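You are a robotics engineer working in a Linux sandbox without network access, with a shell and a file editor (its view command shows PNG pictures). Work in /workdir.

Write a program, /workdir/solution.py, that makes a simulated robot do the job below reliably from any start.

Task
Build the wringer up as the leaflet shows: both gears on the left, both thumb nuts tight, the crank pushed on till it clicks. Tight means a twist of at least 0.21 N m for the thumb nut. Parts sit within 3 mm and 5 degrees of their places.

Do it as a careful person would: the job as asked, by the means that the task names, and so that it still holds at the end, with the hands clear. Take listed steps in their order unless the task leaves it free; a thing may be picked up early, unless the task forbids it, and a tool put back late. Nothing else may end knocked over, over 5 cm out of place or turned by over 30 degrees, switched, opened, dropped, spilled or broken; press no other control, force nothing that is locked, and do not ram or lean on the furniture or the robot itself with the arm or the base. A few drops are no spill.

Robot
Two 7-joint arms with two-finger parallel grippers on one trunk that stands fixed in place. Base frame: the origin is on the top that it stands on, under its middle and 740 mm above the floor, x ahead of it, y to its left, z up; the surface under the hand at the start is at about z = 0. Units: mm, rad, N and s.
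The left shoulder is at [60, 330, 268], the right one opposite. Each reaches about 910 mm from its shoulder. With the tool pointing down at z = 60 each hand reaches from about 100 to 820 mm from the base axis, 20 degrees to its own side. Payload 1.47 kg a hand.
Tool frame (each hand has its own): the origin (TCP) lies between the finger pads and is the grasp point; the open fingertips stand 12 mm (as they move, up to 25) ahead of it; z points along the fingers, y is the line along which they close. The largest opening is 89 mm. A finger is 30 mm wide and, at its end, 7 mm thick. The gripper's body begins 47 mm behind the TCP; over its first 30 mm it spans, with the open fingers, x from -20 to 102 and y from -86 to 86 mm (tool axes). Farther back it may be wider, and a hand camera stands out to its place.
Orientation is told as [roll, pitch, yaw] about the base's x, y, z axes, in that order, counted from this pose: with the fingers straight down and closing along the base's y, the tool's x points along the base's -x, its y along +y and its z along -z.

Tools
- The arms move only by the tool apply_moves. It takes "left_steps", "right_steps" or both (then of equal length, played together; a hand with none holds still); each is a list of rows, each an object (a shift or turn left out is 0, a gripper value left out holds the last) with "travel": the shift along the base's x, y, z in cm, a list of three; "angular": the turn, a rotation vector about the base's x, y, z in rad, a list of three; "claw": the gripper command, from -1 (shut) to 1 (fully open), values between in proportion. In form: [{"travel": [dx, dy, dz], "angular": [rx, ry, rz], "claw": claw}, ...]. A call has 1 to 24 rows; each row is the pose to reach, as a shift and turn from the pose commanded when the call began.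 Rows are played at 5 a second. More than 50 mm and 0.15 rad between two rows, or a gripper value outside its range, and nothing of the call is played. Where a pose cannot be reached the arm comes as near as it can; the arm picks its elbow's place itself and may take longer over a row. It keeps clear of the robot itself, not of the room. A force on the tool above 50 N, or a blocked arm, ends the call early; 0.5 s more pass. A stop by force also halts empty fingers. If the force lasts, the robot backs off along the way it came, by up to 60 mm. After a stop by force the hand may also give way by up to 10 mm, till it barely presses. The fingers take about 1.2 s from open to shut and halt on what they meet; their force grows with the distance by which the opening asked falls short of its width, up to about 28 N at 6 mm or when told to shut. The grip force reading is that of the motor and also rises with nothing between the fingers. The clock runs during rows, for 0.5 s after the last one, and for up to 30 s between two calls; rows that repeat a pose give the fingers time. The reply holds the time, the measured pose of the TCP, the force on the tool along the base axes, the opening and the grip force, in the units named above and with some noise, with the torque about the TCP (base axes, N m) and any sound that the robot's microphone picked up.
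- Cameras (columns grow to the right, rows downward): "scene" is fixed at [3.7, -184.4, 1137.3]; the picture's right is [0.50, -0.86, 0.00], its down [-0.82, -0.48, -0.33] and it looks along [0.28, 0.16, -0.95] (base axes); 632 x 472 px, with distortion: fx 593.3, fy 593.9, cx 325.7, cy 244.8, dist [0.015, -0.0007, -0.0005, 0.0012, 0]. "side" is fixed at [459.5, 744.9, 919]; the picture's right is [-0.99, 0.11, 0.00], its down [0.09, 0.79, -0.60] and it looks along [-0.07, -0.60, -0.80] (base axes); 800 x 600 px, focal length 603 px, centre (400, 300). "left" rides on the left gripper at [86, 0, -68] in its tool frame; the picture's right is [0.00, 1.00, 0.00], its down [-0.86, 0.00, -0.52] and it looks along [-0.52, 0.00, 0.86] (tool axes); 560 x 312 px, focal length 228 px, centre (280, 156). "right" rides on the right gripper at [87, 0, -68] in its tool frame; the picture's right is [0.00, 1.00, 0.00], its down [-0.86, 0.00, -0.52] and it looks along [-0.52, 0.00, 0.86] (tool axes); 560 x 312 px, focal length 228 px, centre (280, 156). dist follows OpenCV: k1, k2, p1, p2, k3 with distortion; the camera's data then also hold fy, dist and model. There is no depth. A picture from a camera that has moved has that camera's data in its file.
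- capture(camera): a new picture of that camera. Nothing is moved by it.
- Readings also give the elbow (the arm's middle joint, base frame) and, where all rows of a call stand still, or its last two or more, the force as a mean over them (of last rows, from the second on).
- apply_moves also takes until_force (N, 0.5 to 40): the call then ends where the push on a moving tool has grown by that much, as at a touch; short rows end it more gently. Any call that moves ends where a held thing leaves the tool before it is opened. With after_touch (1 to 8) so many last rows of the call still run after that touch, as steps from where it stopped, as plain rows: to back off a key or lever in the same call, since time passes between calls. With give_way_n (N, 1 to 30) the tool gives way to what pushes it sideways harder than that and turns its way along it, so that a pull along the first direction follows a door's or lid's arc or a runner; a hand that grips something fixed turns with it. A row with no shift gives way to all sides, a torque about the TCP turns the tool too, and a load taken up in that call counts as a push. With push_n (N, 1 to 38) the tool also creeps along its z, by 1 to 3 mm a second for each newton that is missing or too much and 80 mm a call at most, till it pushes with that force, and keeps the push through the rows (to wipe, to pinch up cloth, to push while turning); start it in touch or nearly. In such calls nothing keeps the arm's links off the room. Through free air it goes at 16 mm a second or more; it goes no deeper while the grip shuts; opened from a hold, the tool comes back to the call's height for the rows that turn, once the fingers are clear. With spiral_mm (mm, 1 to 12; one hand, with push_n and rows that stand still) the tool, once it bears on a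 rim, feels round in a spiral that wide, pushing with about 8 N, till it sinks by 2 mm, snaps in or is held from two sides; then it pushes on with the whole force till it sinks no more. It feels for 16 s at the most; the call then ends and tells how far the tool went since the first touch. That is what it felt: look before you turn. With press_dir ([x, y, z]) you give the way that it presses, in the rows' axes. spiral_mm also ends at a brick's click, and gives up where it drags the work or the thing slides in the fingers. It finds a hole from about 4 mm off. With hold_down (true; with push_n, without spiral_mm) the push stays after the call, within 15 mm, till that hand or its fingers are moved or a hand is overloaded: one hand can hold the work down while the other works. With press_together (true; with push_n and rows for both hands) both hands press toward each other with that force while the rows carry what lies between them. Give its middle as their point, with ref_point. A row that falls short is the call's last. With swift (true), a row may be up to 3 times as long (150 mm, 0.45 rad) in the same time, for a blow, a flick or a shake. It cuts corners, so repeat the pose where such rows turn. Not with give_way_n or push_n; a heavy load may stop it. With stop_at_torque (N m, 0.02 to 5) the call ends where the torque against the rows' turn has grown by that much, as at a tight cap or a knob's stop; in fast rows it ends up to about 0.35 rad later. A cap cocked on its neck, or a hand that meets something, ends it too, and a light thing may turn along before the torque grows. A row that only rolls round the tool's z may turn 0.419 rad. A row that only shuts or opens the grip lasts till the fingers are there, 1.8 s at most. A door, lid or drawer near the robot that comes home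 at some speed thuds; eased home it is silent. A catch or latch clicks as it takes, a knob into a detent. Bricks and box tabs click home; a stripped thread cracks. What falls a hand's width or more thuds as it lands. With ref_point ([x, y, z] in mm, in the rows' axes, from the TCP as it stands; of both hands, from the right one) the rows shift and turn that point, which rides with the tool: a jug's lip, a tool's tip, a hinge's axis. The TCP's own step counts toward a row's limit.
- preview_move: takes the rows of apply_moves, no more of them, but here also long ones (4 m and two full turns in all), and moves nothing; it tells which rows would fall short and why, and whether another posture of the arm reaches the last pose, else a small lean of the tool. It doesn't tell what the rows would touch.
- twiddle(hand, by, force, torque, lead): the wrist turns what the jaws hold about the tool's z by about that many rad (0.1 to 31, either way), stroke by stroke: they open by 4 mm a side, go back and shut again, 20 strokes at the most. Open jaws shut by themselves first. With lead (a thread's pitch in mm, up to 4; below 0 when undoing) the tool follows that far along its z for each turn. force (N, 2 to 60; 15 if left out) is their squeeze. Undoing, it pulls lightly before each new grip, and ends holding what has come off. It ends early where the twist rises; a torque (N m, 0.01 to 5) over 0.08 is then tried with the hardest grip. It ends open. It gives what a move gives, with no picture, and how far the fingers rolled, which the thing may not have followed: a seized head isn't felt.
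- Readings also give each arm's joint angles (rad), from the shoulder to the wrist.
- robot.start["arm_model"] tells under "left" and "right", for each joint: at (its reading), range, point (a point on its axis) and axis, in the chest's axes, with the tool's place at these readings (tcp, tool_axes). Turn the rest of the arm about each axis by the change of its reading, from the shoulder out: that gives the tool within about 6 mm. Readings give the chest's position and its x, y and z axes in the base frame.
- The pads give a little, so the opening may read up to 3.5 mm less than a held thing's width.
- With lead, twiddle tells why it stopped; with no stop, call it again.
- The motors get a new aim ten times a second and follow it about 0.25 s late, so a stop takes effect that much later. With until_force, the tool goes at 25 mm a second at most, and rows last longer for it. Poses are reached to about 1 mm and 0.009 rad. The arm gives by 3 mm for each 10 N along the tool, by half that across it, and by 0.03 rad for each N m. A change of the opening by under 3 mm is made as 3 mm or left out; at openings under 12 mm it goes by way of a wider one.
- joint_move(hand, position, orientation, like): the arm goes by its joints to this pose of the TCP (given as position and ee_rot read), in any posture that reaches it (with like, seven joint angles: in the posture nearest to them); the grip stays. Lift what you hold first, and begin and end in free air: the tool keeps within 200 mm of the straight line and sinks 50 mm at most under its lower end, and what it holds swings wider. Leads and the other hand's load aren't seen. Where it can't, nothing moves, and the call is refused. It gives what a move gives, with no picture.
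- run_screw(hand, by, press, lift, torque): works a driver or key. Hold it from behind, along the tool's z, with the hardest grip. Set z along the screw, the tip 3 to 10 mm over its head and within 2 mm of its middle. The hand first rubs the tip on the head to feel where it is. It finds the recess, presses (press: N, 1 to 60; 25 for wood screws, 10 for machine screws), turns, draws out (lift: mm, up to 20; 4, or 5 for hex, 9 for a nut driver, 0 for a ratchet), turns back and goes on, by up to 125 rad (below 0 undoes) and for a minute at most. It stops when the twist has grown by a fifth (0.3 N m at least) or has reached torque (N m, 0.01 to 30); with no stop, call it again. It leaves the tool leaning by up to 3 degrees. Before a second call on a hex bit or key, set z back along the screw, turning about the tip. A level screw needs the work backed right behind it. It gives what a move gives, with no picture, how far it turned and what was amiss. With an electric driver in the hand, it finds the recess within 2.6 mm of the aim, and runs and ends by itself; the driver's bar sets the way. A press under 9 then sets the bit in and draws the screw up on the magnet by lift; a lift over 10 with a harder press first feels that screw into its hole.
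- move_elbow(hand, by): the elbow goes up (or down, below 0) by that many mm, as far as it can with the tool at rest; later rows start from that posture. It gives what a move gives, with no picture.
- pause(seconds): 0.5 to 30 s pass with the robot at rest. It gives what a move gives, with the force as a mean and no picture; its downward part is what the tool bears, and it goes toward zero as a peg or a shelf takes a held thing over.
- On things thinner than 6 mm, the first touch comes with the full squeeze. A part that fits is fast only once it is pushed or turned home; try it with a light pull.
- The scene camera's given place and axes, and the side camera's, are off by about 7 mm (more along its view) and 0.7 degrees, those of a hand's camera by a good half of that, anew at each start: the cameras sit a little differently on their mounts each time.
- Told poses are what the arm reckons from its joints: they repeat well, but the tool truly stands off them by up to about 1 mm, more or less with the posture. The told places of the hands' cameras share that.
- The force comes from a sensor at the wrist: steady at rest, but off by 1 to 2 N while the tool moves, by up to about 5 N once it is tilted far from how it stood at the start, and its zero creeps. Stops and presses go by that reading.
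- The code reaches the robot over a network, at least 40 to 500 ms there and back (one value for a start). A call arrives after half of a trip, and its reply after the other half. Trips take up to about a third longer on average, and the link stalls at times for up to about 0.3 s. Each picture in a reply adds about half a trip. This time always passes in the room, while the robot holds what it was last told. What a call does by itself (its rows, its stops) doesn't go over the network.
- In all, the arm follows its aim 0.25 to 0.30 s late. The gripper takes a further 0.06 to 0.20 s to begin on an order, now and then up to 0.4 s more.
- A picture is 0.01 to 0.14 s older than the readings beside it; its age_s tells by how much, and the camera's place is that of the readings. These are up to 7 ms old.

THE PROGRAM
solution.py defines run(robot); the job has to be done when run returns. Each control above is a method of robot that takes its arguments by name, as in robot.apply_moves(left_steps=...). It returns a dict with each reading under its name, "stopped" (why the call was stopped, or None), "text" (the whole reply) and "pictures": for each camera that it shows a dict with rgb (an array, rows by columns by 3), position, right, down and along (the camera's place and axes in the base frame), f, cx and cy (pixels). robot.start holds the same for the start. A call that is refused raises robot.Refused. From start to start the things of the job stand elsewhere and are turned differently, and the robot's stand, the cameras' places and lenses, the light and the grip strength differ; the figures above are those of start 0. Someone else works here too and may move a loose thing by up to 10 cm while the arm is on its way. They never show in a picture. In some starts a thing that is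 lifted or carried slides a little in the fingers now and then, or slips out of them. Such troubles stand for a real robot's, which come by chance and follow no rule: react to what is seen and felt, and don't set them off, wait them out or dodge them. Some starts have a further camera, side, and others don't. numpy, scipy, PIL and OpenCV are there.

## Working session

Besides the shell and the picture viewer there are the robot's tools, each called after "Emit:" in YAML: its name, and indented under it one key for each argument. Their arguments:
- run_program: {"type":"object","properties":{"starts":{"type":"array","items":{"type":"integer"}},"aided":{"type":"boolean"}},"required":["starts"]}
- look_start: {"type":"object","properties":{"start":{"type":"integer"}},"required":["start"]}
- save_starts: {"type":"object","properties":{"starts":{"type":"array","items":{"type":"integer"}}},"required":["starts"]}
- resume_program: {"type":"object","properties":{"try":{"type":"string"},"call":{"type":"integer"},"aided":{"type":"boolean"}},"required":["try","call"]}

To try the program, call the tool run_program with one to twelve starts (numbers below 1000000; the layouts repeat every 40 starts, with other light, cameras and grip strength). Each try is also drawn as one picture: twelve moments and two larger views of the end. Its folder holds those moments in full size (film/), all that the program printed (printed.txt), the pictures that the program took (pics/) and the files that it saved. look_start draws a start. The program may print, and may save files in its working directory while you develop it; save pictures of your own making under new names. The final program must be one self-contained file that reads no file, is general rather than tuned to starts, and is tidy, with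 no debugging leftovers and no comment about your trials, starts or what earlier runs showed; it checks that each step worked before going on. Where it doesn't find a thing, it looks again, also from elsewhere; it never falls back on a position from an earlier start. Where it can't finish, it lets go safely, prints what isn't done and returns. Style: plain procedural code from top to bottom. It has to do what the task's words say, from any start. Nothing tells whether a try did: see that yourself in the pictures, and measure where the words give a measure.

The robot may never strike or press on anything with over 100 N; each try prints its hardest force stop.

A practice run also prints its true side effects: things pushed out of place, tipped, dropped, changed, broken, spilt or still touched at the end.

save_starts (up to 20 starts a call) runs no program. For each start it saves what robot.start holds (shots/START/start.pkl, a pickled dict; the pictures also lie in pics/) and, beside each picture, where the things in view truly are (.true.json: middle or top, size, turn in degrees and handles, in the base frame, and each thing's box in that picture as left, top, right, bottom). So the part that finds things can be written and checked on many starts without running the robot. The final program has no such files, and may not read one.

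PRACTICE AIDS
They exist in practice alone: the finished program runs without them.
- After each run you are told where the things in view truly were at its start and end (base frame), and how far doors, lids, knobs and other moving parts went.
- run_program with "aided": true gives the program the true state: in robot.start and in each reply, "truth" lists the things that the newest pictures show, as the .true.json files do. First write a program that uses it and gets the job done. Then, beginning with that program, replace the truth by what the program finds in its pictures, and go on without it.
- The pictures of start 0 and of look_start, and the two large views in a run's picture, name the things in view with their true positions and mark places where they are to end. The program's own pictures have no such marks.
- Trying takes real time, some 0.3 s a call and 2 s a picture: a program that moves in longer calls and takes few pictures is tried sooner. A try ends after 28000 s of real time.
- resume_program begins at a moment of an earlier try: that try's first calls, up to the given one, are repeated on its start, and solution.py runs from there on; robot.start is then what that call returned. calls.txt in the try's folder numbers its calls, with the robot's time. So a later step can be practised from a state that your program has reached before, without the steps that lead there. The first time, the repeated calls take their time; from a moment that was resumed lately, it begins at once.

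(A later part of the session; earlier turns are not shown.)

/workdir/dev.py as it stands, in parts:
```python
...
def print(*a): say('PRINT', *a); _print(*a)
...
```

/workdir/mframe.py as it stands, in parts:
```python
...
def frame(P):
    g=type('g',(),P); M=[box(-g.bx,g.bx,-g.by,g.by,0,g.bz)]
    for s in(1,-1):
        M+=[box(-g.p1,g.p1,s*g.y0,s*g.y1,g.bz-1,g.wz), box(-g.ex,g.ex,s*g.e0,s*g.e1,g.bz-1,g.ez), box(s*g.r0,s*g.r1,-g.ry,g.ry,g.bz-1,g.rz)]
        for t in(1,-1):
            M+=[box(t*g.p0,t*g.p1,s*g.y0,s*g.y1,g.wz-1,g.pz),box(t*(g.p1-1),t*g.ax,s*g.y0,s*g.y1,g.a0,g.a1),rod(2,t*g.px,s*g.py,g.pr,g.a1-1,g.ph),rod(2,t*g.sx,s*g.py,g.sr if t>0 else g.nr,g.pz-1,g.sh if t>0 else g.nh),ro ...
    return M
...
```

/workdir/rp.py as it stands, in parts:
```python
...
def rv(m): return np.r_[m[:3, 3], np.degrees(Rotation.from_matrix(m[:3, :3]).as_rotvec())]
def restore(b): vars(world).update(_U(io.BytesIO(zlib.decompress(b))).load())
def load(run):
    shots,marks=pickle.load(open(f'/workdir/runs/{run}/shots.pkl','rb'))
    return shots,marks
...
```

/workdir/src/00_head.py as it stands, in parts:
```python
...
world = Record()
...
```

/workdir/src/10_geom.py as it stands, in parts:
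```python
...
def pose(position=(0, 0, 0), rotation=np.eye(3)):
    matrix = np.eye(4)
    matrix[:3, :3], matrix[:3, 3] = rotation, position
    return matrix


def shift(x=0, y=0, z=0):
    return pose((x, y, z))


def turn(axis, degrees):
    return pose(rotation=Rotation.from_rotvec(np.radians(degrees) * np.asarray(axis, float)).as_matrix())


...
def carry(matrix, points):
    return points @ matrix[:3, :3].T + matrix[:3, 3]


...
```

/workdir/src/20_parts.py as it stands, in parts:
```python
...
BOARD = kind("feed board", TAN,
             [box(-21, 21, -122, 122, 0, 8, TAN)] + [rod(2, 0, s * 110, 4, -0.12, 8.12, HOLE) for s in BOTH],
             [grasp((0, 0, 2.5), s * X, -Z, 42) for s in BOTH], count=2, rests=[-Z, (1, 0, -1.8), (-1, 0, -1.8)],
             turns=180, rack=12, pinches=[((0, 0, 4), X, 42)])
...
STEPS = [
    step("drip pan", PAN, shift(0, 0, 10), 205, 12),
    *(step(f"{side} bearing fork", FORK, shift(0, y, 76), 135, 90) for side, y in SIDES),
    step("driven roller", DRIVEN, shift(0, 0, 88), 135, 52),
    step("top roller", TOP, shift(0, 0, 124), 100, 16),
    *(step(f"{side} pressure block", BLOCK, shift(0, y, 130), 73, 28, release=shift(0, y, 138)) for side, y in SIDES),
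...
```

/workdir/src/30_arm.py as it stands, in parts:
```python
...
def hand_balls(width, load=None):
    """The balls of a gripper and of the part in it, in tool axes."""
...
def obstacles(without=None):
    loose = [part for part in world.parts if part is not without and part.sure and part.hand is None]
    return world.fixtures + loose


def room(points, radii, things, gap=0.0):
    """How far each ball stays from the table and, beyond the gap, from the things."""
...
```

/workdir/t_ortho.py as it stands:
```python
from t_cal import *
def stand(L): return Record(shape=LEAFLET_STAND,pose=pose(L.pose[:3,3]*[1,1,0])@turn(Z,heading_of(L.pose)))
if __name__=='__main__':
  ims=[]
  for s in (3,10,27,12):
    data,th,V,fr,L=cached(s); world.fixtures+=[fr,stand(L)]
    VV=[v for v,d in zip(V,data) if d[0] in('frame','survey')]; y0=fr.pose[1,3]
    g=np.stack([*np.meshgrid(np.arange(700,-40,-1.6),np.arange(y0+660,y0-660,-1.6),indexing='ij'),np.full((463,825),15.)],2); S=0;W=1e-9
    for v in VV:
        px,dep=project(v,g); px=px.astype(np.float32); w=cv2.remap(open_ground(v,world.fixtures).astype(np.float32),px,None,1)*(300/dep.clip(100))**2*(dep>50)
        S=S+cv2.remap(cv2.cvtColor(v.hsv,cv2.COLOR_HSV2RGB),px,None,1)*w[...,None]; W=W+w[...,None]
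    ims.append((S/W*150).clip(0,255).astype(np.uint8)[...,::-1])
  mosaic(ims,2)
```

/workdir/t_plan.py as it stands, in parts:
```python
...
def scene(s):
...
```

```bash
cd /workdir && cat src/60_fit.py src/70_run.py dev.py lg.sh ed.py rp.py t_plan.py lib.py build.sh
```

```text
# ---------------------------------------------------------------- fitting parts to the wringer

GRIP_LEEWAY = leeway((3, 0.7, 3), (1, 5, 1))
SLIPS = [shift(), shift(z=5), shift(x=5), shift(x=-5), turn(Y, 9), turn(Y, -9)]
SEARCH = [(0, 0), (0, 0), (2, 0), (-2, 0), (0, 1.3), (0, -1.3), (4, 0), (-4, 0)]


def near_frame(without):
    return [part for part in world.parts if part.fitted and part is not without] + [world.leaflet]


def measure_grip(part, hands):
    """Measures how the part sits in the fingers, as seen against the frame."""
    views, tool = snap(*hands), tool_of(part.hand)

    def attempt(slip, spread, reaches):
        part.pose = tool @ slip @ part.grip
        return fit(views, part, spread, reaches, tool, [world.frame], near_frame(part), (0.7, 0.1), (0.3, 0.03))

    best = attempt(shift(), GRIP_LEEWAY * [0.3, 1, 0.3, 1, 0.3, 1], (3, 3, 2))
    for slip in SLIPS if best.support < 0.8 else SLIPS[:1]:
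        slipped = attempt(slip, GRIP_LEEWAY, (7, 4, 3, 2))
        if slipped.support > best.support + 0.05:
            best = slipped
    part.support = best.support
    if best.support > 0.35:
        part.grip = invert(tool) @ best.pose
    part.pose = tool @ part.grip


def information(view, part, pivot):
    edges = visible_edges(view, part, [world.frame, *near_frame(part)])
    rows = twist_rows(edges, pivot)
    return rows.T * (edges.weight * edges.contour * np.where(edges.tint == STEEL, 0.3, 1)) @ rows


def post_watcher(part, plan):
    """Brings the other hand's camera to where it adds most to what the holding hand's camera sees."""
    hand, tool = part.hand, tool_of(part.hand)
    part.pose = tool @ part.grip
    points, radii = placed_balls(hand, np.vstack([plan.track, joints_of(hand)]), hand_balls(part.width + 10, part))
    company = points.reshape(-1, 3), np.tile(radii + 10, len(points))
    known = np.diag(GRIP_LEEWAY ** -2) + 0.3 * information(outlook(hand), part, tool)
    levers = np.array([np.hstack([np.eye(3), np.cross(corner, np.eye(3))])
                       for corner in carry(part.grip, corners(part.shape))])
    stances = itertools.product((165, 220, 300, 420), (12, 30, 50))
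    plans = aims(OTHER[hand], middle(part), list(stances), company)
    for watch in plans:
        doubt = np.linalg.inv(known + information(outlook(watch.hand, watch.track[0]), part, tool))
        watch.cost = 0.1 * effort(watch) + 0.5 * np.log(np.einsum("nij,jk,nik->", levers, doubt, levers))
    return go_to_any(sorted(plans, key=lambda watch: watch.cost)) + [hand]


def line_up(part, step, twin, hands):
    """Measures and corrects till the part stands in line before its entry."""
    for _ in range(3):
        measure_grip(part, hands)
        target = tool_at(step, twin, part.grip, step.stops[2])
        error = np.linalg.norm(carry(target @ part.grip, corners(part.shape)) - carry(part.pose, corners(part.shape)),
                               axis=1).max()
        glide(part.hand, target, 4, guard=8)
        if error < 2.5:
            return


def insert(part, step, plan):
    """Takes a held part to its release, under a force guard; gives the hands that watched."""
    hand, twin = part.hand, plan.twin
    go_in(plan)
    measure_grip(part, [hand])
    glide(hand, tool_at(step, twin, part.grip, step.stops[0]), 10, guard=8)
    if not glide(hand, tool_at(step, twin, part.grip, step.stops[2]), 10, guard=8):
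        raise Setback(f"the {step.name} touched before its entry")
    hands = post_watcher(part, plan)
    way = world.frame.pose[:3, :3] @ step.way
    for along, across in SEARCH:
        line_up(part, step, twin, hands)
        offset = tool_of(hand)[:3, :2] @ [along, across]
        offset = pose(offset - offset @ way * way)
        if along or across:
            glide(hand, offset @ tool_at(step, twin, part.grip, step.stops[2]), 4, guard=8)
        overshoot = 2 if step.kind is not BLOCK else 0
        glide(hand, offset @ tool_at(step, twin, part.grip, -overshoot), 5, guard=step.push)
        short = (tool_of(hand) - tool_at(step, twin, part.grip, 0))[:3, 3] @ way
        if short < 2.5:
            return hands
        glide(hand, pose(way * (step.stops[2] - short)) @ world.commanded[hand], 8, guard=25)
    raise Setback(f"the {step.name} did not go in")


def tighten(hand):
    for _ in range(8):
        reply = act("twiddle", hand=hand, by=20.0, lead=1.25, torque=0.3)
        if "twist" in reply["text"]:
            return


def inspect(part, step, hands):
    """How far a part that was let go sits from its seat, in mm and degrees, and the support for that."""
    views, seat = snap(*hands), world.frame.pose @ step.seat
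    results = []
    for lift in (0, 5, 10):
        part.pose = pose(step.way * lift) @ seat
        results.append(fit(views, part, leeway(2, 3), (4, 3, 2), None, [world.frame], near_frame(part), (0.7, 0.1),
                           (0.3, 0.03)))
    best = max(results, key=lambda result: result.support)
    part.pose, part.support = best.pose, best.support
    travel, spin = difference(seat, best.pose)
    return travel, np.degrees(spin)


def fetch(step):
    """Takes up a part for a step, so that it can be fitted; gives it and the plan for fitting it."""
    spares = [part for part in world.parts if part.kind is step.kind and not part.fitted]
    offers = [(hand, hold, plans) for hand in HANDS for hold in step.kind.grasps
              if (plans := fittings(hand, hold, step))]
    for _ in range(3):
        if not any(part.sure for part in spares):
            find_again(spares[0])
        found = [part for part in spares if part.sure]
        choices = [(*pair, part) for part in found if (pair := plan_transfer(part, part.pose, offers))]
        if choices:
            _, pick, plan, part = min(choices, key=lambda choice: choice[0])
            pick_up(part, pick)
            return part, plan
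        relay(found[0], offers)
    raise Setback(f"the {step.name} could not be brought to hand")


def do_step(step):
    part, plan = fetch(step)
    hand = part.hand
    hands = insert(part, step, plan)
    width = part.width
    let_go(part, sure=True)
    part.fitted = True
    if step.kind is NUT:
        tighten(hand)
    set_opening(hand, width + 8)
    come_out(hand)
    inspect(part, step, hands)
    part.pose = world.frame.pose @ step.seat


def build(steps):
    for step in list(steps):
        for _ in range(5):
            try:
                do_step(step)
                steps.remove(step)
                break
            except Setback as trouble:
                print(f"{step.name}: {trouble}")
                if any(world.load.values()):
                    return
                for hand in HANDS:
                    come_out(hand)
        else:
            return


def run(robot):
    wake_up(robot)
    steps = list(STEPS)
    map_table()
    build(steps)
    for hand in HANDS:
        park(hand)


# ======== development only
import pickle, time, traceback, base64, zlib, io, sys
RESUME = None
_log = open('log.txt', 'w'); _shots = []; _n = [0]
np.set_printoptions(suppress=True, precision=1, linewidth=200)
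def say(*a):
    _log.write(f"[{_n[0]} {world.reading['time']:.0f}] " + ' '.join(str(x) for x in a) + '\n'); _log.flush()
def rv(m): return np.r_[m[:3, 3], np.degrees(Rotation.from_matrix(m[:3, :3]).as_rotvec())]
class Spy:
    def __init__(s, r): s.r, s.start, s.Refused = r, r.start, r.Refused
    def __getattr__(s, name):
        def call(**k):
            try: r = getattr(s.r, name)(**k)
            except s.r.Refused as e:
                say('REFUSED', name, k.get('hand'), str(e)[:300])
                if name == 'joint_move':
                    h = k['hand']; g = pose(k['position'], Rotation.from_euler('xyz', k['orientation']).as_matrix() @ FINGERS_DOWN); tr, sp = difference(tool_of(h), g)
                    say('   from', joints_of(h).round(2).tolist(), 'to', np.round(k['like'], 2).tolist(), 'other', joints_of(OTHER[h]).round(2).tolist(), rv(g))
                    try: say('   preview', s.r.preview_move(**{h + '_steps': [{'travel': (tr / 10).tolist(), 'angular': sp.tolist()}]})['text'][:600].replace('\n', ' / ')); _n[0] += 1
                    except s.r.Refused as e2: say('   preview refused', str(e2)[:200])
                raise
            _n[0] += 1
            if name == 'capture':
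                h = k['camera']; _shots.append((_n[0], h, {**r['pictures'][h], 'rgb': cv2.imencode('.png', r['pictures'][h]['rgb'])[1]}, {a: b for a, b in world.reading.items() if a not in ('pictures', 'text')}, r.get('truth')))
            else:
                extra = [l for l in r['text'].split('\n') if not l.startswith(('time:', 'left_', 'right_', 'chest', 'left joints allow', 'right joints allow'))]
                if r['stopped'] or extra:
                    h = k.get('hand') or ('left' if 'left_steps' in k else 'right')
                    say('  ', name, h, r[h + '_position'], r[h + '_ft_force'], r[h + '_gripper_width'], '|', ' / '.join(extra)[:400] or r['stopped'])
            return r
        return call
class _P(pickle.Pickler):
    def persistent_id(s, o):
        for i, k in enumerate(KINDS + [FRAME]):
            if o is k: return ('k', i)
            if o is k.shape: return ('s', i)
class _U(pickle.Unpickler):
    def persistent_load(s, p): k = (KINDS + [FRAME])[p[1]]; return k if p[0] == 'k' else k.shape
def _state():
    f = io.BytesIO(); _P(f).dump({k: v for k, v in vars(world).items() if k not in ('robot', 'reading')}); return zlib.compress(f.getvalue())
def _restore(b): vars(world).update(_U(io.BytesIO(zlib.decompress(b))).load())
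_marks = []
def _err(p):
    c = [t for s in _shots[-2:] if s[0] >= _n[0] - 1 for t in s[4] or [] if t['name'].startswith(p.kind.name)]
    if not c: return ''
    m = middle(p); t = min(c, key=lambda t: np.linalg.norm(t['centre'] - m))
    return f"ERR {m - t['centre']} yaw {t['yaw']} tilt {t.get('tilt')}"
def _wrap(name, after, before=None):
    f = globals()[name]
    def g(*a, **k):
        t = time.process_time(); m = before(*a, **k) if before else None
        if name in ('measure_grip', 'inspect', 'pick_up', 'look_closely', 'find_again'): _marks.append((name, _n[0], _state()))
        r = f(*a, **k); x = after(r, m, *a, **k)
        if x is not None: say(name, x, f'cpu {time.process_time() - t:.1f}')
        return r
    globals()[name] = g
def _step_start(step):
    say('=====', step.name); open(f'ck_{STEPS.index(step):02d}_{_n[0]}.bin', 'wb').write(_state())
_wrap('do_step', lambda r, m, s: 'ok', _step_start)
_wrap('identify', lambda r, m, v, p, k: f'{len(v)} views at {p[:2]}: {r.kind.name} {r.support:.2f} {middle(r)} up {r.pose[2, :3]}')
_wrap('calibrate', lambda r, m, v: f"{rv(world.frame.pose)} {rv(world.mounts['left'])} {rv(world.mounts['right'])}")
_wrap('pick_up', lambda r, m, p, plan: f'{p.kind.name} {plan.hand} sup {p.support:.2f} moved {(p.pose - m)[:3, 3]} width {p.width} cost {plan.cost:.1f} lean {np.degrees(np.arccos(-plan.path[0][2, 2])):.0f}', lambda p, plan: p.pose)
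_wrap('put_down', lambda r, m, p, plan: f'{p.kind.name} at {plan.path[-1][:3, 3]}')
_wrap('measure_grip', lambda r, m, p, h: f'{len(h)} sup {p.support:.2f} change {rv(invert(m) @ p.grip)} at {rv(invert(world.frame.pose) @ p.pose)} {_err(p)}', lambda p, h: p.grip)
_wrap('post_watcher', lambda r, m, p, plan: f'{r} cam {(outlook(r[0]).camera[:3, 3] - middle(p)).round()}')
_wrap('inspect', lambda r, m, p, s, h: f'{r[0]} {r[1]} sup {p.support:.2f} {_err(p)}')
_wrap('insert', lambda r, m, p, s, plan: f'at {rv(invert(world.frame.pose) @ tool_of(p.hand) @ p.grip)} F {world.reading[p.hand + "_ft_force"]}')
_wrap('plan_relay', lambda r, m, *a: r is not None)
_wrap('route', lambda r, m, *a: 'none' if r is None else None)
_wrap('find_again', lambda r, m, p: p.kind.name)
_print = print
def print(*a): say('PRINT', *a); _print(*a)
_run = run
def run(robot):
    global wake_up, map_table
    t = time.time(); world.reading = robot.start
    if RESUME:
        def wake_up(r):
            _restore(base64.b64decode(RESUME[2])); world.robot = r; _n[0] = RESUME[1]; del STEPS[:RESUME[0]]
            world.reading = r.pause(seconds=0.5); world.commanded = {h: tool_of(h) for h in HANDS}
            for p in world.parts: p.shape = p.kind.shape
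        def map_table(): pass
    try: _run(Spy(robot))
    except BaseException: say(traceback.format_exc()); _print(traceback.format_exc()[-600:])
    say('END real', round(time.time() - t), 'cpu', round(time.process_time()))
    pickle.dump((_shots, _marks), open('shots.pkl', 'wb'))
#!/bin/bash
# lg.sh run [from-pattern] [width]
sed -n "/${2:-=====}/,\$p" /workdir/runs/$1/log.txt | sed -e 's/ cpu [0-9.]*$//' -e 's/  */ /g' -e 's/\[ /[/g' -e 's/: the force on the tool changed by as much as was asked.*/ GUARD/' -e 's/stopped in row \([0-9]*\) ([a-z]* hand)/row \1/' -e 's/measure_grip/mg/' -e 's/apply_moves/am/' | grep -v 'do_step ok' | cut -c1-${3:-200}
def sub(p,*pairs):
    p=p if '.' in p else next(__import__('glob').iglob(f'/workdir/src/{p}*.py')); s=open(p).read()
    for a,b in zip(pairs[::2],pairs[1::2]):
        assert s.count(a)==1,(p,s.count(a),a[:70]); s=s.replace(a,b)
    open(p,'w').write(s)
def cut(p,start,end,new):
    "replace from the text start up to (not including) the text end"
    p=p if '.' in p else next(__import__('glob').iglob(f'/workdir/src/{p}*.py')); s=open(p).read()
    assert s.count(start)==1,(p,s.count(start),start); i=s.index(start); j=len(s) if end is None else s.index(end,i+1)
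    open(p,'w').write(s[:i]+new+s[j:])
# offline replay of a dev run
from lib import *
import zlib,io,__main__
class _U(pickle.Unpickler):
    def persistent_load(s, p): k = (KINDS + [FRAME])[p[1]]; return k if p[0] == 'k' else k.shape
def rv(m): return np.r_[m[:3, 3], np.degrees(Rotation.from_matrix(m[:3, :3]).as_rotvec())]
def restore(b): vars(world).update(_U(io.BytesIO(zlib.decompress(b))).load())
def load(run):
    shots,marks=pickle.load(open(f'/workdir/runs/{run}/shots.pkl','rb'))
    return shots,marks
def pic(sh): return {**sh[2],'rgb':cv2.imdecode(sh[2]['rgb'],1)}
def view_of(sh):
    world.reading=sh[3]; v=make_view(sh[1],pic(sh)); v.rgb=pic(sh)['rgb']; v.truth=sh[4]; v.n=sh[0]; return v
def at(shots,marks,name,n):
    "restore the last mark of that name at or before call n; give the first group of views after it"
    m=[m for m in marks if m[0]==name and m[1]<=n][-1]; restore(m[2])
    g=[s for s in shots if s[0]>m[1]]; vs=[g[0]]+[s for s in g[1:2] if s[0]==g[0][0]+1]
    return [view_of(s) for s in vs]
def overlay(v,things,k=3,others=(),box=None,dots=True):
    im=cv2.resize(v.rgb[...,::-1],None,fx=k,fy=k,interpolation=cv2.INTER_CUBIC); allp=[]
    for i,t in enumerate(things):
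        e=visible_edges(v,t,[o for o in (*things,*others) if o is not t])
        if i==0: allp=e.pixels
        if dots:
          for p,c in zip(e.pixels,e.contour):
            cv2.circle(im,tuple(np.round((p+.5)*k*4-2).astype(int)),4,[(255,0,255) if c else (255,255,0),(0,255,255)][min(i,1)],-1,shift=2)
    if box and len(allp):
        c=(allp.min(0)+allp.max(0))/2*k; x0=int(np.clip(c[0]-box[0]/2,0,im.shape[1]-box[0])); y0=int(np.clip(c[1]-box[1]/2,0,im.shape[0]-box[1])); im=im[y0:y0+box[1],x0:x0+box[0]]
    elif box: im=cv2.resize(im,box)
    return im
def mosaic(ims,cols,name='v/a.png',k=1):
    ims=[cv2.resize(i,None,fx=k,fy=k,interpolation=cv2.INTER_AREA if k<1 else cv2.INTER_CUBIC) if k!=1 else i for i in ims]
    while len(ims)%cols: ims.append(0*ims[0])
    cv2.imwrite(name,np.vstack([np.hstack(ims[i:i+cols]) for i in range(0,len(ims),cols)]))
def held(): return next(p for p in world.load.values() if p)
def tr(v,name): return [(t['centre'],t['yaw'],t.get('tilt')) for t in v.truth or [] if t['name']==name]
from t_ortho import *
def scene(s):
    st=start(s); wake_up(Record(start=st)); th=truth(s)
    for f in glob.glob(f'runs/008_start{s}/data.pkl'): th=pickle.load(open(f,'rb'))[2]
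    lf=next(t for t in th if t['name']=='leaflet'); dr=next(t for t in th if t['name']=='driven roller')
    x,y=round(dr['centre'][0]+90,-1),round(dr['centre'][1]-311,-1)
    world.frame=Record(shape=FRAME.shape,pose=shift(x,y)); world.leaflet=Record(shape=LEAFLET_STAND,pose=true_pose(lf))
    world.fixtures+=[world.frame,world.leaflet]; world.unknown=[Record(shape=solid([box(220,1200,y+q*WORK_SPAN,y+q*2000,0,270,DARK) for q in BOTH]),pose=np.eye(4))]
    c=map_cells(0); world.table=(c[...,0]<700)&(c[...,1]>y-490)
    world.parts=[new_part(k) for k in KINDS for _ in range(k.count)]
    for t in th:
        if t['name'] in NAMES:
            p=true_pose(t)
            if t['name']=='feed board' and t.get('tilt',0)>15: p=pose(t['centre'])@turn(Y,-t['tilt'])@shift(z=-4)
            claim(new_part(NAMES[t['name']],p))
if __name__=='__main__':
  for s in map(int,sys.argv[1:]):
    try: scene(s)
    except StopIteration: continue
    out=[]; t0=time.time()
    for st in STEPS:
        spares=[p for p in world.parts if p.kind is st.kind and not p.fitted and p.sure]
        if not spares: out.append('?'); continue
        offers=[(h,hold,pl) for h in HANDS for hold in st.kind.grasps if (pl:=fittings(h,hold,st))]
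        ch=[(*pr,p) for p in spares if (pr:=plan_transfer(p,p.pose,offers))]
        if ch: c,a,b,p=min(ch,key=lambda c:c[0]); out.append(f'{a.hand[0]}{c:.1f}')
        elif not offers: p=spares[0]; out.append(f'NOOFFER({st.name})')
        else:
            p=spares[0]; t1=time.time(); o=''
            for _ in range(3):
                pr=plan_relay(p,offers)
                if not pr: o+='FAIL('+st.name+')'; break
                o+=f'R{np.degrees(np.arccos(-pr[0].path[0][2,2])):.0f}/{np.degrees(np.arccos(-pr[1].path[0][2,2])):.0f}'; p.pose=pr[1].lie
                if p.kind is BOARD: p.pose=shift(*p.pose[:2,3])@turn(Z,heading_of(p.pose))
                if plan_transfer(p,p.pose,offers): break
            out.append(o+f':{time.time()-t1:.0f}s')
        p.fitted=True; p.pose=world.frame.pose@st.seat
    print(s,world.frame.pose[:2,3],' '.join(out),round(time.time()-t0),flush=True)
# loads the source modules into one namespace for offline work
import glob,pickle,json,sys,os,time
import numpy as np
np.set_printoptions(suppress=True,precision=2,linewidth=200)
for _f in sorted(glob.glob('/workdir/src/[0-9]*.py')): exec(compile(open(_f).read(),_f,'exec'))
NAMES={k.name:k for k in KINDS}; NAMES['crank handle']=CRANK
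def truth(s):
    th={}
    for f in glob.glob(f'/workdir/shots/{s}/pics/*.true.json'):
        for t in json.load(open(f))['things']: th[(t['name'],tuple(t['centre']))]=t
    return list(th.values())
def start(s): return pickle.load(open(f'/workdir/shots/{s}/start.pkl','rb'))
def true_pose(t):
    n=t['name']; c=np.array(t['centre']); a=t['yaw']
    if n=='leaflet': return pose([*c[:2],0])@turn(Z,a+90)@shift(-96.5)
    k=NAMES[n]
    if k in(DRIVEN,TOP): return pose(c)@turn(Z,a+180)@shift(0,4.5 if k is DRIVEN else -4)
    if k is CRANK: return pose(c)@turn(Z,a)@shift(-35,35)@turn(Y,-90)
    return pose([*c[:2],t['foot_top_z'][0]])@turn(Z,a+90)
#!/bin/bash
# usage: build.sh [extra files...]  -> solution.py
cd /workdir; cat src/[0-9]*.py "$@" > solution.py; python3 -m py_compile solution.py && wc -l solution.py
```

View /workdir/start0/pics/000_side.png

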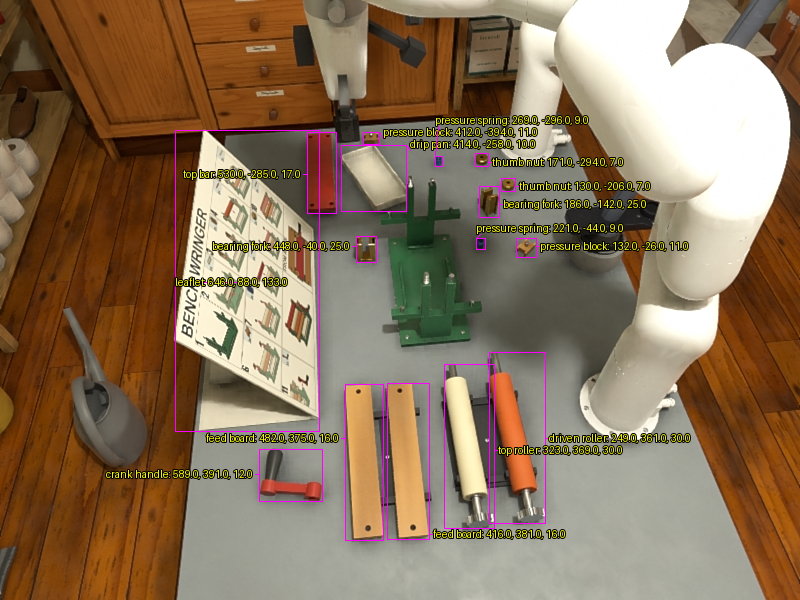

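```bash
cd /workdir && ls runs runs/012_start8 v | head -120; ./lg.sh 012_start8 "left thumb nut" 220 | head -90
```

```text
runs:
003_start0
004_start0
005_start27
006_start0
007_start9
008_start10
008_start12
008_start27
008_start3
009_start0
009_start8
010_start0
010_start8
011_start0
012_start0
012_start10
012_start12
012_start8

runs/012_start8:
calls.txt
ck_00_140.bin
ck_01_169.bin
ck_02_198.bin
ck_03_225.bin
ck_04_261.bin
ck_05_293.bin
ck_06_323.bin
ck_07_357.bin
ck_08_424.bin
ck_09_452.bin
ck_10_488.bin
ck_11_522.bin
ck_11_532.bin
ck_12_572.bin
film
film.png
log.txt
pics
printed.txt
shots.pkl
solution.py

v:
a.png
b.png
m0.png
m12.png
m24.png
m36.png
m_20_scene.png
m_20_side.png
m_3_scene.png
m_3_side.png
map0.png
map20.png
t.png
[488 875] ===== left thumb nut
[499 895] pick_up thumb nut right sup 0.79 moved [0.5 0.1 -0.1] width 27.5 cost 0.1 lean 0
[504 906] mg 1 sup 0.96 change [-0.4 0. -0.8 -0.1 2.1 -0. ] at [20.9 110.2 213.8 2.8 0.5 -150. ] ERR [0.6 0.9 -1.1] yaw -36.0 tilt 0
[508 920] post_watcher ['left', 'right'] cam [-214. -0. 46.]
[511 921] mg 2 sup 0.91 change [-0.7 0. 0.5 0.1 0.9 -0. ] at [20.4 109.8 188.2 1.2 0.2 -150. ] ERR [0.3 0.5 -0.7] yaw -36.0 tilt 2
[513 924] insert at [20. 109.9 179.2 -0.3 0.1 -150.1] F [0.1, -0.3, -1.0]
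[514 924] twiddle right [360.4, -140.1, 202.8] [-0.4, 0.1, 0.1] 41.2 | fingers rolled: 18.5 / strokes: 7
[515 988] twiddle right [361.3, -139.8, 199.0] [-0.4, -0.2, 0.4] 41.2 | fingers rolled: 15.882 / strokes: 6
[516 1050] twiddle right [361.2, -139.5, 198.8] [-0.7, -0.3, 0.3] 41.2 | fingers rolled: 4.974 / strokes: 6 / stopped: the twist at the wrist rose to the torque asked for
[522 1103] inspect [0.3 -0.2 1. ] [-1.5 -0.5 -0. ] sup 0.80 ERR [0.2 0.8 -0.9] yaw -42.0 tilt 0
[522 1103] ===== right thumb nut
[532 1122] am right [333.0, -681.7, 49.3] [-0.7, -0.1, 0.4] 0.0 | row 1: the held thing left the tool; the commanded pose is now the measured one
[532 1122] PRINT right thumb nut: the thumb nut left the right hand
[532 1122] ===== right thumb nut
[539 1132] identify 1 views at [332.5 -681.7]: thumb nut 0.79 [332.1 -678.9 6.5] up [-0. 0. 1.]
[542 1138] identify 2 views at [332.5 -681.7]: thumb nut 0.88 [332.1 -678.7 6.4] up [-0. -0. 1.]
[542 1138] find_again thumb nut
[552 1158] pick_up thumb nut right sup 0.80 moved [0.4 -0.3 -0.1] width 26.9 cost 0.1 lean 0
[555 1162] mg 1 sup 0.90 change [0.5 -0.2 -1.1 -0.1 1.7 -0. ] at [19.6 -110. 213. -2.4 0.1 179.9] ERR [-0.7 0.8 -0.8] yaw 71.0 tilt 1
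[558 1170] post_watcher ['left', 'right'] cam [-153. 152. 46.]
[561 1171] mg 2 sup 0.74 change [1. -0. -0.3 -0. -5.3 -0. ] at [19.8 -110. 187.1 8. -0.7 179.8] ERR [-0.7 0.7 -1.7] yaw 71.0 tilt 2
[563 1175] insert at [19.7 -110.3 180.1 0.4 0.3 179.9] F [-1.9, -0.3, 0.0]
[564 1175] twiddle right [358.9, -359.5, 205.9] [-1.2, -0.5, 0.3] 41.2 | fingers rolled: 19.024 / strokes: 7
[565 1239] twiddle right [359.0, -359.2, 202.0] [-1.6, -0.2, 0.1] 41.2 | fingers rolled: 15.533 / strokes: 6
[566 1303] twiddle right [358.6, -359.0, 199.7] [-1.3, 0.0, 0.4] 41.2 | fingers rolled: 6.336 / strokes: 5 / stopped: the twist at the wrist rose to the torque asked for
[572 1353] inspect [0.8 -0.3 1.1] [0.5 -1.9 0. ] sup 0.62 ERR [0.5 0.4 -0.7] yaw -130.0 tilt 0
[572 1353] ===== near feed board
[584 1380] pick_up feed board right sup 0.99 moved [-0.1 -0.2 -0.3] width 42.0 cost 0.3 lean 0
[584 1380] REFUSED joint_move right it found no way there; nothing moved
[584 1380] from [0.76, 0.49, 0.01, 1.69, -0.0, 0.96, 2.34] to [0.88, -0.45, 0.09, 2.34, 1.66, -0.47, 1.71] other [-0.87, -0.55, -0.02, 2.05, -0.01, 1.63, 0.68] [452.9 -68.2 452.1 -22.8 106. 18.9]
[584 1380] preview every row is in reach
[586 1384] REFUSED joint_move right it found no way there; nothing moved
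[586 1384] from [0.76, 0.42, 0.01, 1.59, -0.0, 1.13, 2.34] to [0.64, -0.12, 0.03, 1.72, 1.48, -0.15, 0.54] other [-0.87, -0.55, -0.02, 2.05, -0.01, 1.63, 0.68] [595.6 -49.9 635.5 -67.7 62.5 -27.8]
[586 1384] preview every row is in reach
[589 1390] REFUSED joint_move right it found no way there; nothing moved
[589 1390] from [0.96, -0.35, -0.17, 1.97, 1.39, 0.02, 1.74] to [1.12, -0.81, -0.01, 2.7, 2.71, -1.1, -0.3] other [-0.87, -0.55, -0.02, 2.05, -0.01, 1.63, 0.68] [219.5 -249. 239.5 -114.1 114. -24.2]
[589 1390] preview every row is in reach
[590 1390] REFUSED joint_move right it found no way there; nothing moved
[590 1390] from [0.96, -0.35, -0.17, 1.97, 1.39, 0.02, 1.74] to [0.99, -0.66, -0.05, 2.34, 2.05, -0.31, 0.85] other [-0.87, -0.55, -0.02, 2.05, -0.01, 1.63, 0.68] [410.8 -70.2 474.5 -47.8 93.8 16.9]
[590 1390] preview every row is in reach
[591 1390] route none
[592 1395] REFUSED joint_move right it found no way there; nothing moved
[592 1395] from [1.08, -0.62, -0.33, 1.87, 1.13, 0.14, 1.35] to [1.12, -0.81, -0.01, 2.7, 2.71, -1.1, -0.3] other [-0.87, -0.55, -0.02, 2.05, -0.01, 1.63, 0.68] [219.5 -249. 239.5 -114.1 114. -24.2]
[592 1395] preview every row is in reach
[593 1395] PRINT near feed board: no clear way for the right arm
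[595 1397] joint_move right [420.6, -474.1, 477.5] [-1.8, -1.4, 0.3] 17.6 | heard: thud / stopped (right hand): the held thing left the tool; the commanded pose is now the measured one
[595 1401] Traceback (most recent call last):
 File "solution.py", line 1729, in run
 try: _run(Spy(robot))
 ~~~~^^^^^^^^^^^^
 File "solution.py", line 1644, in run
 park(hand)
 ~~~~^^^^^^
 File "solution.py", line 692, in park
 go(world.parking[hand])
 ~~^^^^^^^^^^^^^^^^^^^^^
 File "solution.py", line 677, in go
 reply = act("joint_move", hand=hand, position=tool[:3, 3].tolist(), orientation=angles.tolist(),
 like=joints.tolist())
 File "solution.py", line 625, in act
 raise Setback(f"the {part.kind.name} left the {hand} hand")
<run_path>.Setback: the feed board left the right hand

[595 1401] END real 1309
```

```bash
cd /workdir && cat runs/012_start8/printed.txt | tail -20; cat > t_x.py <<'E'
from rp import *
shots,marks=load(sys.argv[1])
restore(marks[-1][2]); print(rv(world.frame.pose))
th={}
for sh in shots[-8:]:
    for t in sh[4] or []: th[(t['name'],tuple(np.round(np.array(t['centre'][:2])/30)))]=t
for t in th.values(): print(t['name'],np.array(t['centre'])-world.frame.pose[:3,3],t['yaw'],t.get('tilt'),t.get('foot_top_z'),{k:v for k,v in t.items() if k not in('name','centre','yaw','tilt','foot_top_z','box')})
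E
python3 t_x.py 012_start8
```

```text
right thumb nut: the thumb nut left the right hand
near feed board: no clear way for the right arm
last):
  File "solution.py", line 1729, in run
    try: _run(Spy(robot))
         ~~~~^^^^^^^^^^^^
  File "solution.py", line 1644, in run
    park(hand)
    ~~~~^^^^^^
  File "solution.py", line 692, in park
    go(world.parking[hand])
    ~~^^^^^^^^^^^^^^^^^^^^^
  File "solution.py", line 677, in go
    reply = act("joint_move", hand=hand, position=tool[:3, 3].tolist(), orientation=angles.tolist(),
                like=joints.tolist())
  File "solution.py", line 625, in act
    raise Setback(f"the {part.kind.name} left the {hand} hand")
<run_path>.Setback: the feed board left the right hand

[ 339.93 -249.24   -0.31   -0.02   -0.01   -0.02]
drip pan [ 0.07 -0.76 20.31] 90.0 0 [10.0, 30.0] {'size': [180.0, 84.0, 20.0]}
bearing fork [  0.07 109.24 101.31] 90.0 0 [76.0, 126.0] {'size': [23.0, 36.0, 50.0]}
bearing fork [   0.07 -110.76  101.31] -90.0 0 [76.0, 126.0] {'size': [23.0, 36.0, 50.0]}
driven roller [ 0.07 -4.76 88.31] -180.0 90 [68.0, 108.0] {'size': [36.0, 36.0, 277.0]}
top roller [  1.07   3.24 124.31] -180.0 90 [103.0, 144.0] {'size': [36.0, 36.0, 260.0]}
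pressure block [  0.07 109.24 141.31] 90.0 6 [128.0, 153.0] {'size': [23.0, 36.0, 22.0]}
pressure block [   0.07 -110.76  141.31] 90.0 4 [128.0, 153.0] {'size': [23.0, 36.0, 22.0]}
pressure spring [  -1.93 -110.76  150.31] 67.0 4 [141.0, 160.0] {'size': [17.0, 17.0, 18.0]}
pressure spring [ -1.93 108.24 150.31] 69.0 6 [140.0, 160.0] {'size': [17.0, 17.0, 18.0]}
top bar [  0.07   0.24 166.31] -90.0 0 [161.0, 171.0] {'size': [244.0, 56.0, 10.0]}
feed board [ 65.07 290.24  16.31] -83.0 0 [12.0, 20.0] {'size': [244.0, 42.0, 8.0]}
feed board [142.07 324.24  16.31] -90.0 0 [12.0, 20.0] {'size': [244.0, 42.0, 8.0]}
thumb nut [ 20.07 109.24 178.31] -42.0 0 [171.0, 184.0] {'size': [28.0, 27.0, 13.0]}
thumb nut [  -7.93 -430.76    7.31] 10.0 0 [0.0, 13.0] {'size': [28.0, 27.0, 13.0]}
crank handle [248.07 376.24  12.31] 35.0 90 [0.0, 24.0] {'size': [92.0, 24.0, 70.0]}
leaflet [307.07  33.24 133.31] -90.0 0 [0.0, 265.0] {'size': [420.0, 193.0, 265.0]}
thumb nut [  20.07 -110.76  178.31] -130.0 0 [171.0, 184.0] {'size': [28.0, 27.0, 13.0]}
```

View /workdir/runs/012_start8/film.png

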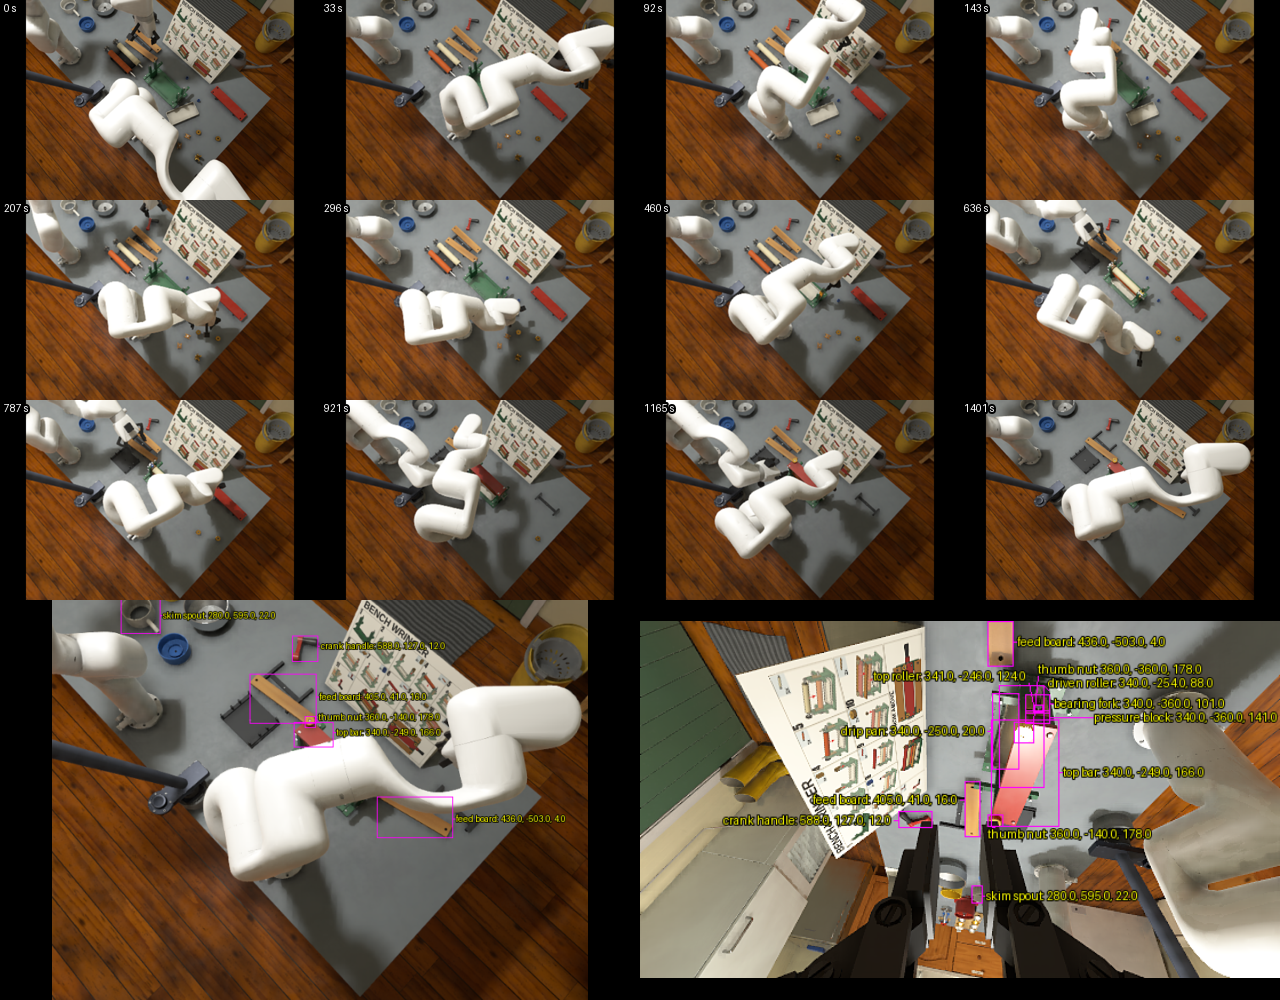

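```bash
cd /workdir && cat > t_x.py <<'E'
from t_plan import *
scene(0)
for st in STEPS[:12]:
    p=next(p for p in world.parts if p.kind is st.kind and not p.fitted); p.fitted=True; p.pose=world.frame.pose@st.seat
things=obstacles()
for hold in BOARD.grasps:
  for depth in (0,3,6,9,12):
    row=[]
    for lean in range(8,30,2):
        tool=world.frame.pose@shift(-58,0,100-depth)@turn(Y,-lean)@hold.pose
        r=hand_balls(42+7); row.append(room(carry(tool,r[:,:3]),r[:,3],things).min())
    print(depth,np.round(row,1))
E
python3 t_x.py
```

```text
0 [ -9.8 -10.6  -8.3  -6.1  -3.8  -1.5   0.9   3.3   5.7   8.1  10.5]
3 [-10.2  -8.8  -8.3  -6.3  -5.2  -3.7  -1.4   1.2   3.9   6.6   9.4]
6 [-12.8 -11.8 -10.5  -9.3  -8.2  -5.9  -3.1  -0.2   2.6   5.5   8.3]
9 [ -9.8 -11.2 -12.5 -11.4  -8.8  -6.1  -3.4  -0.7   2.1   4.9   7.7]
12 [-11.1  -9.4  -9.5 -10.7  -8.8  -6.1  -3.4  -1.4   0.8   3.4   6.3]
0 [ -9.8 -10.6  -8.3  -6.1  -3.8  -1.5   0.9   3.3   5.7   8.1  10.5]
3 [-10.2  -8.8  -8.3  -6.3  -5.2  -3.7  -1.4   1.2   3.9   6.6   9.4]
6 [-12.8 -11.8 -10.5  -9.3  -8.2  -5.9  -3.1  -0.2   2.6   5.5   8.3]
9 [ -9.8 -11.2 -12.5 -11.4  -8.8  -6.1  -3.4  -0.7   2.1   4.9   7.7]
12 [-11.1  -9.4  -9.5 -10.7  -8.8  -6.1  -3.4  -1.4   0.8   3.4   6.3]
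```

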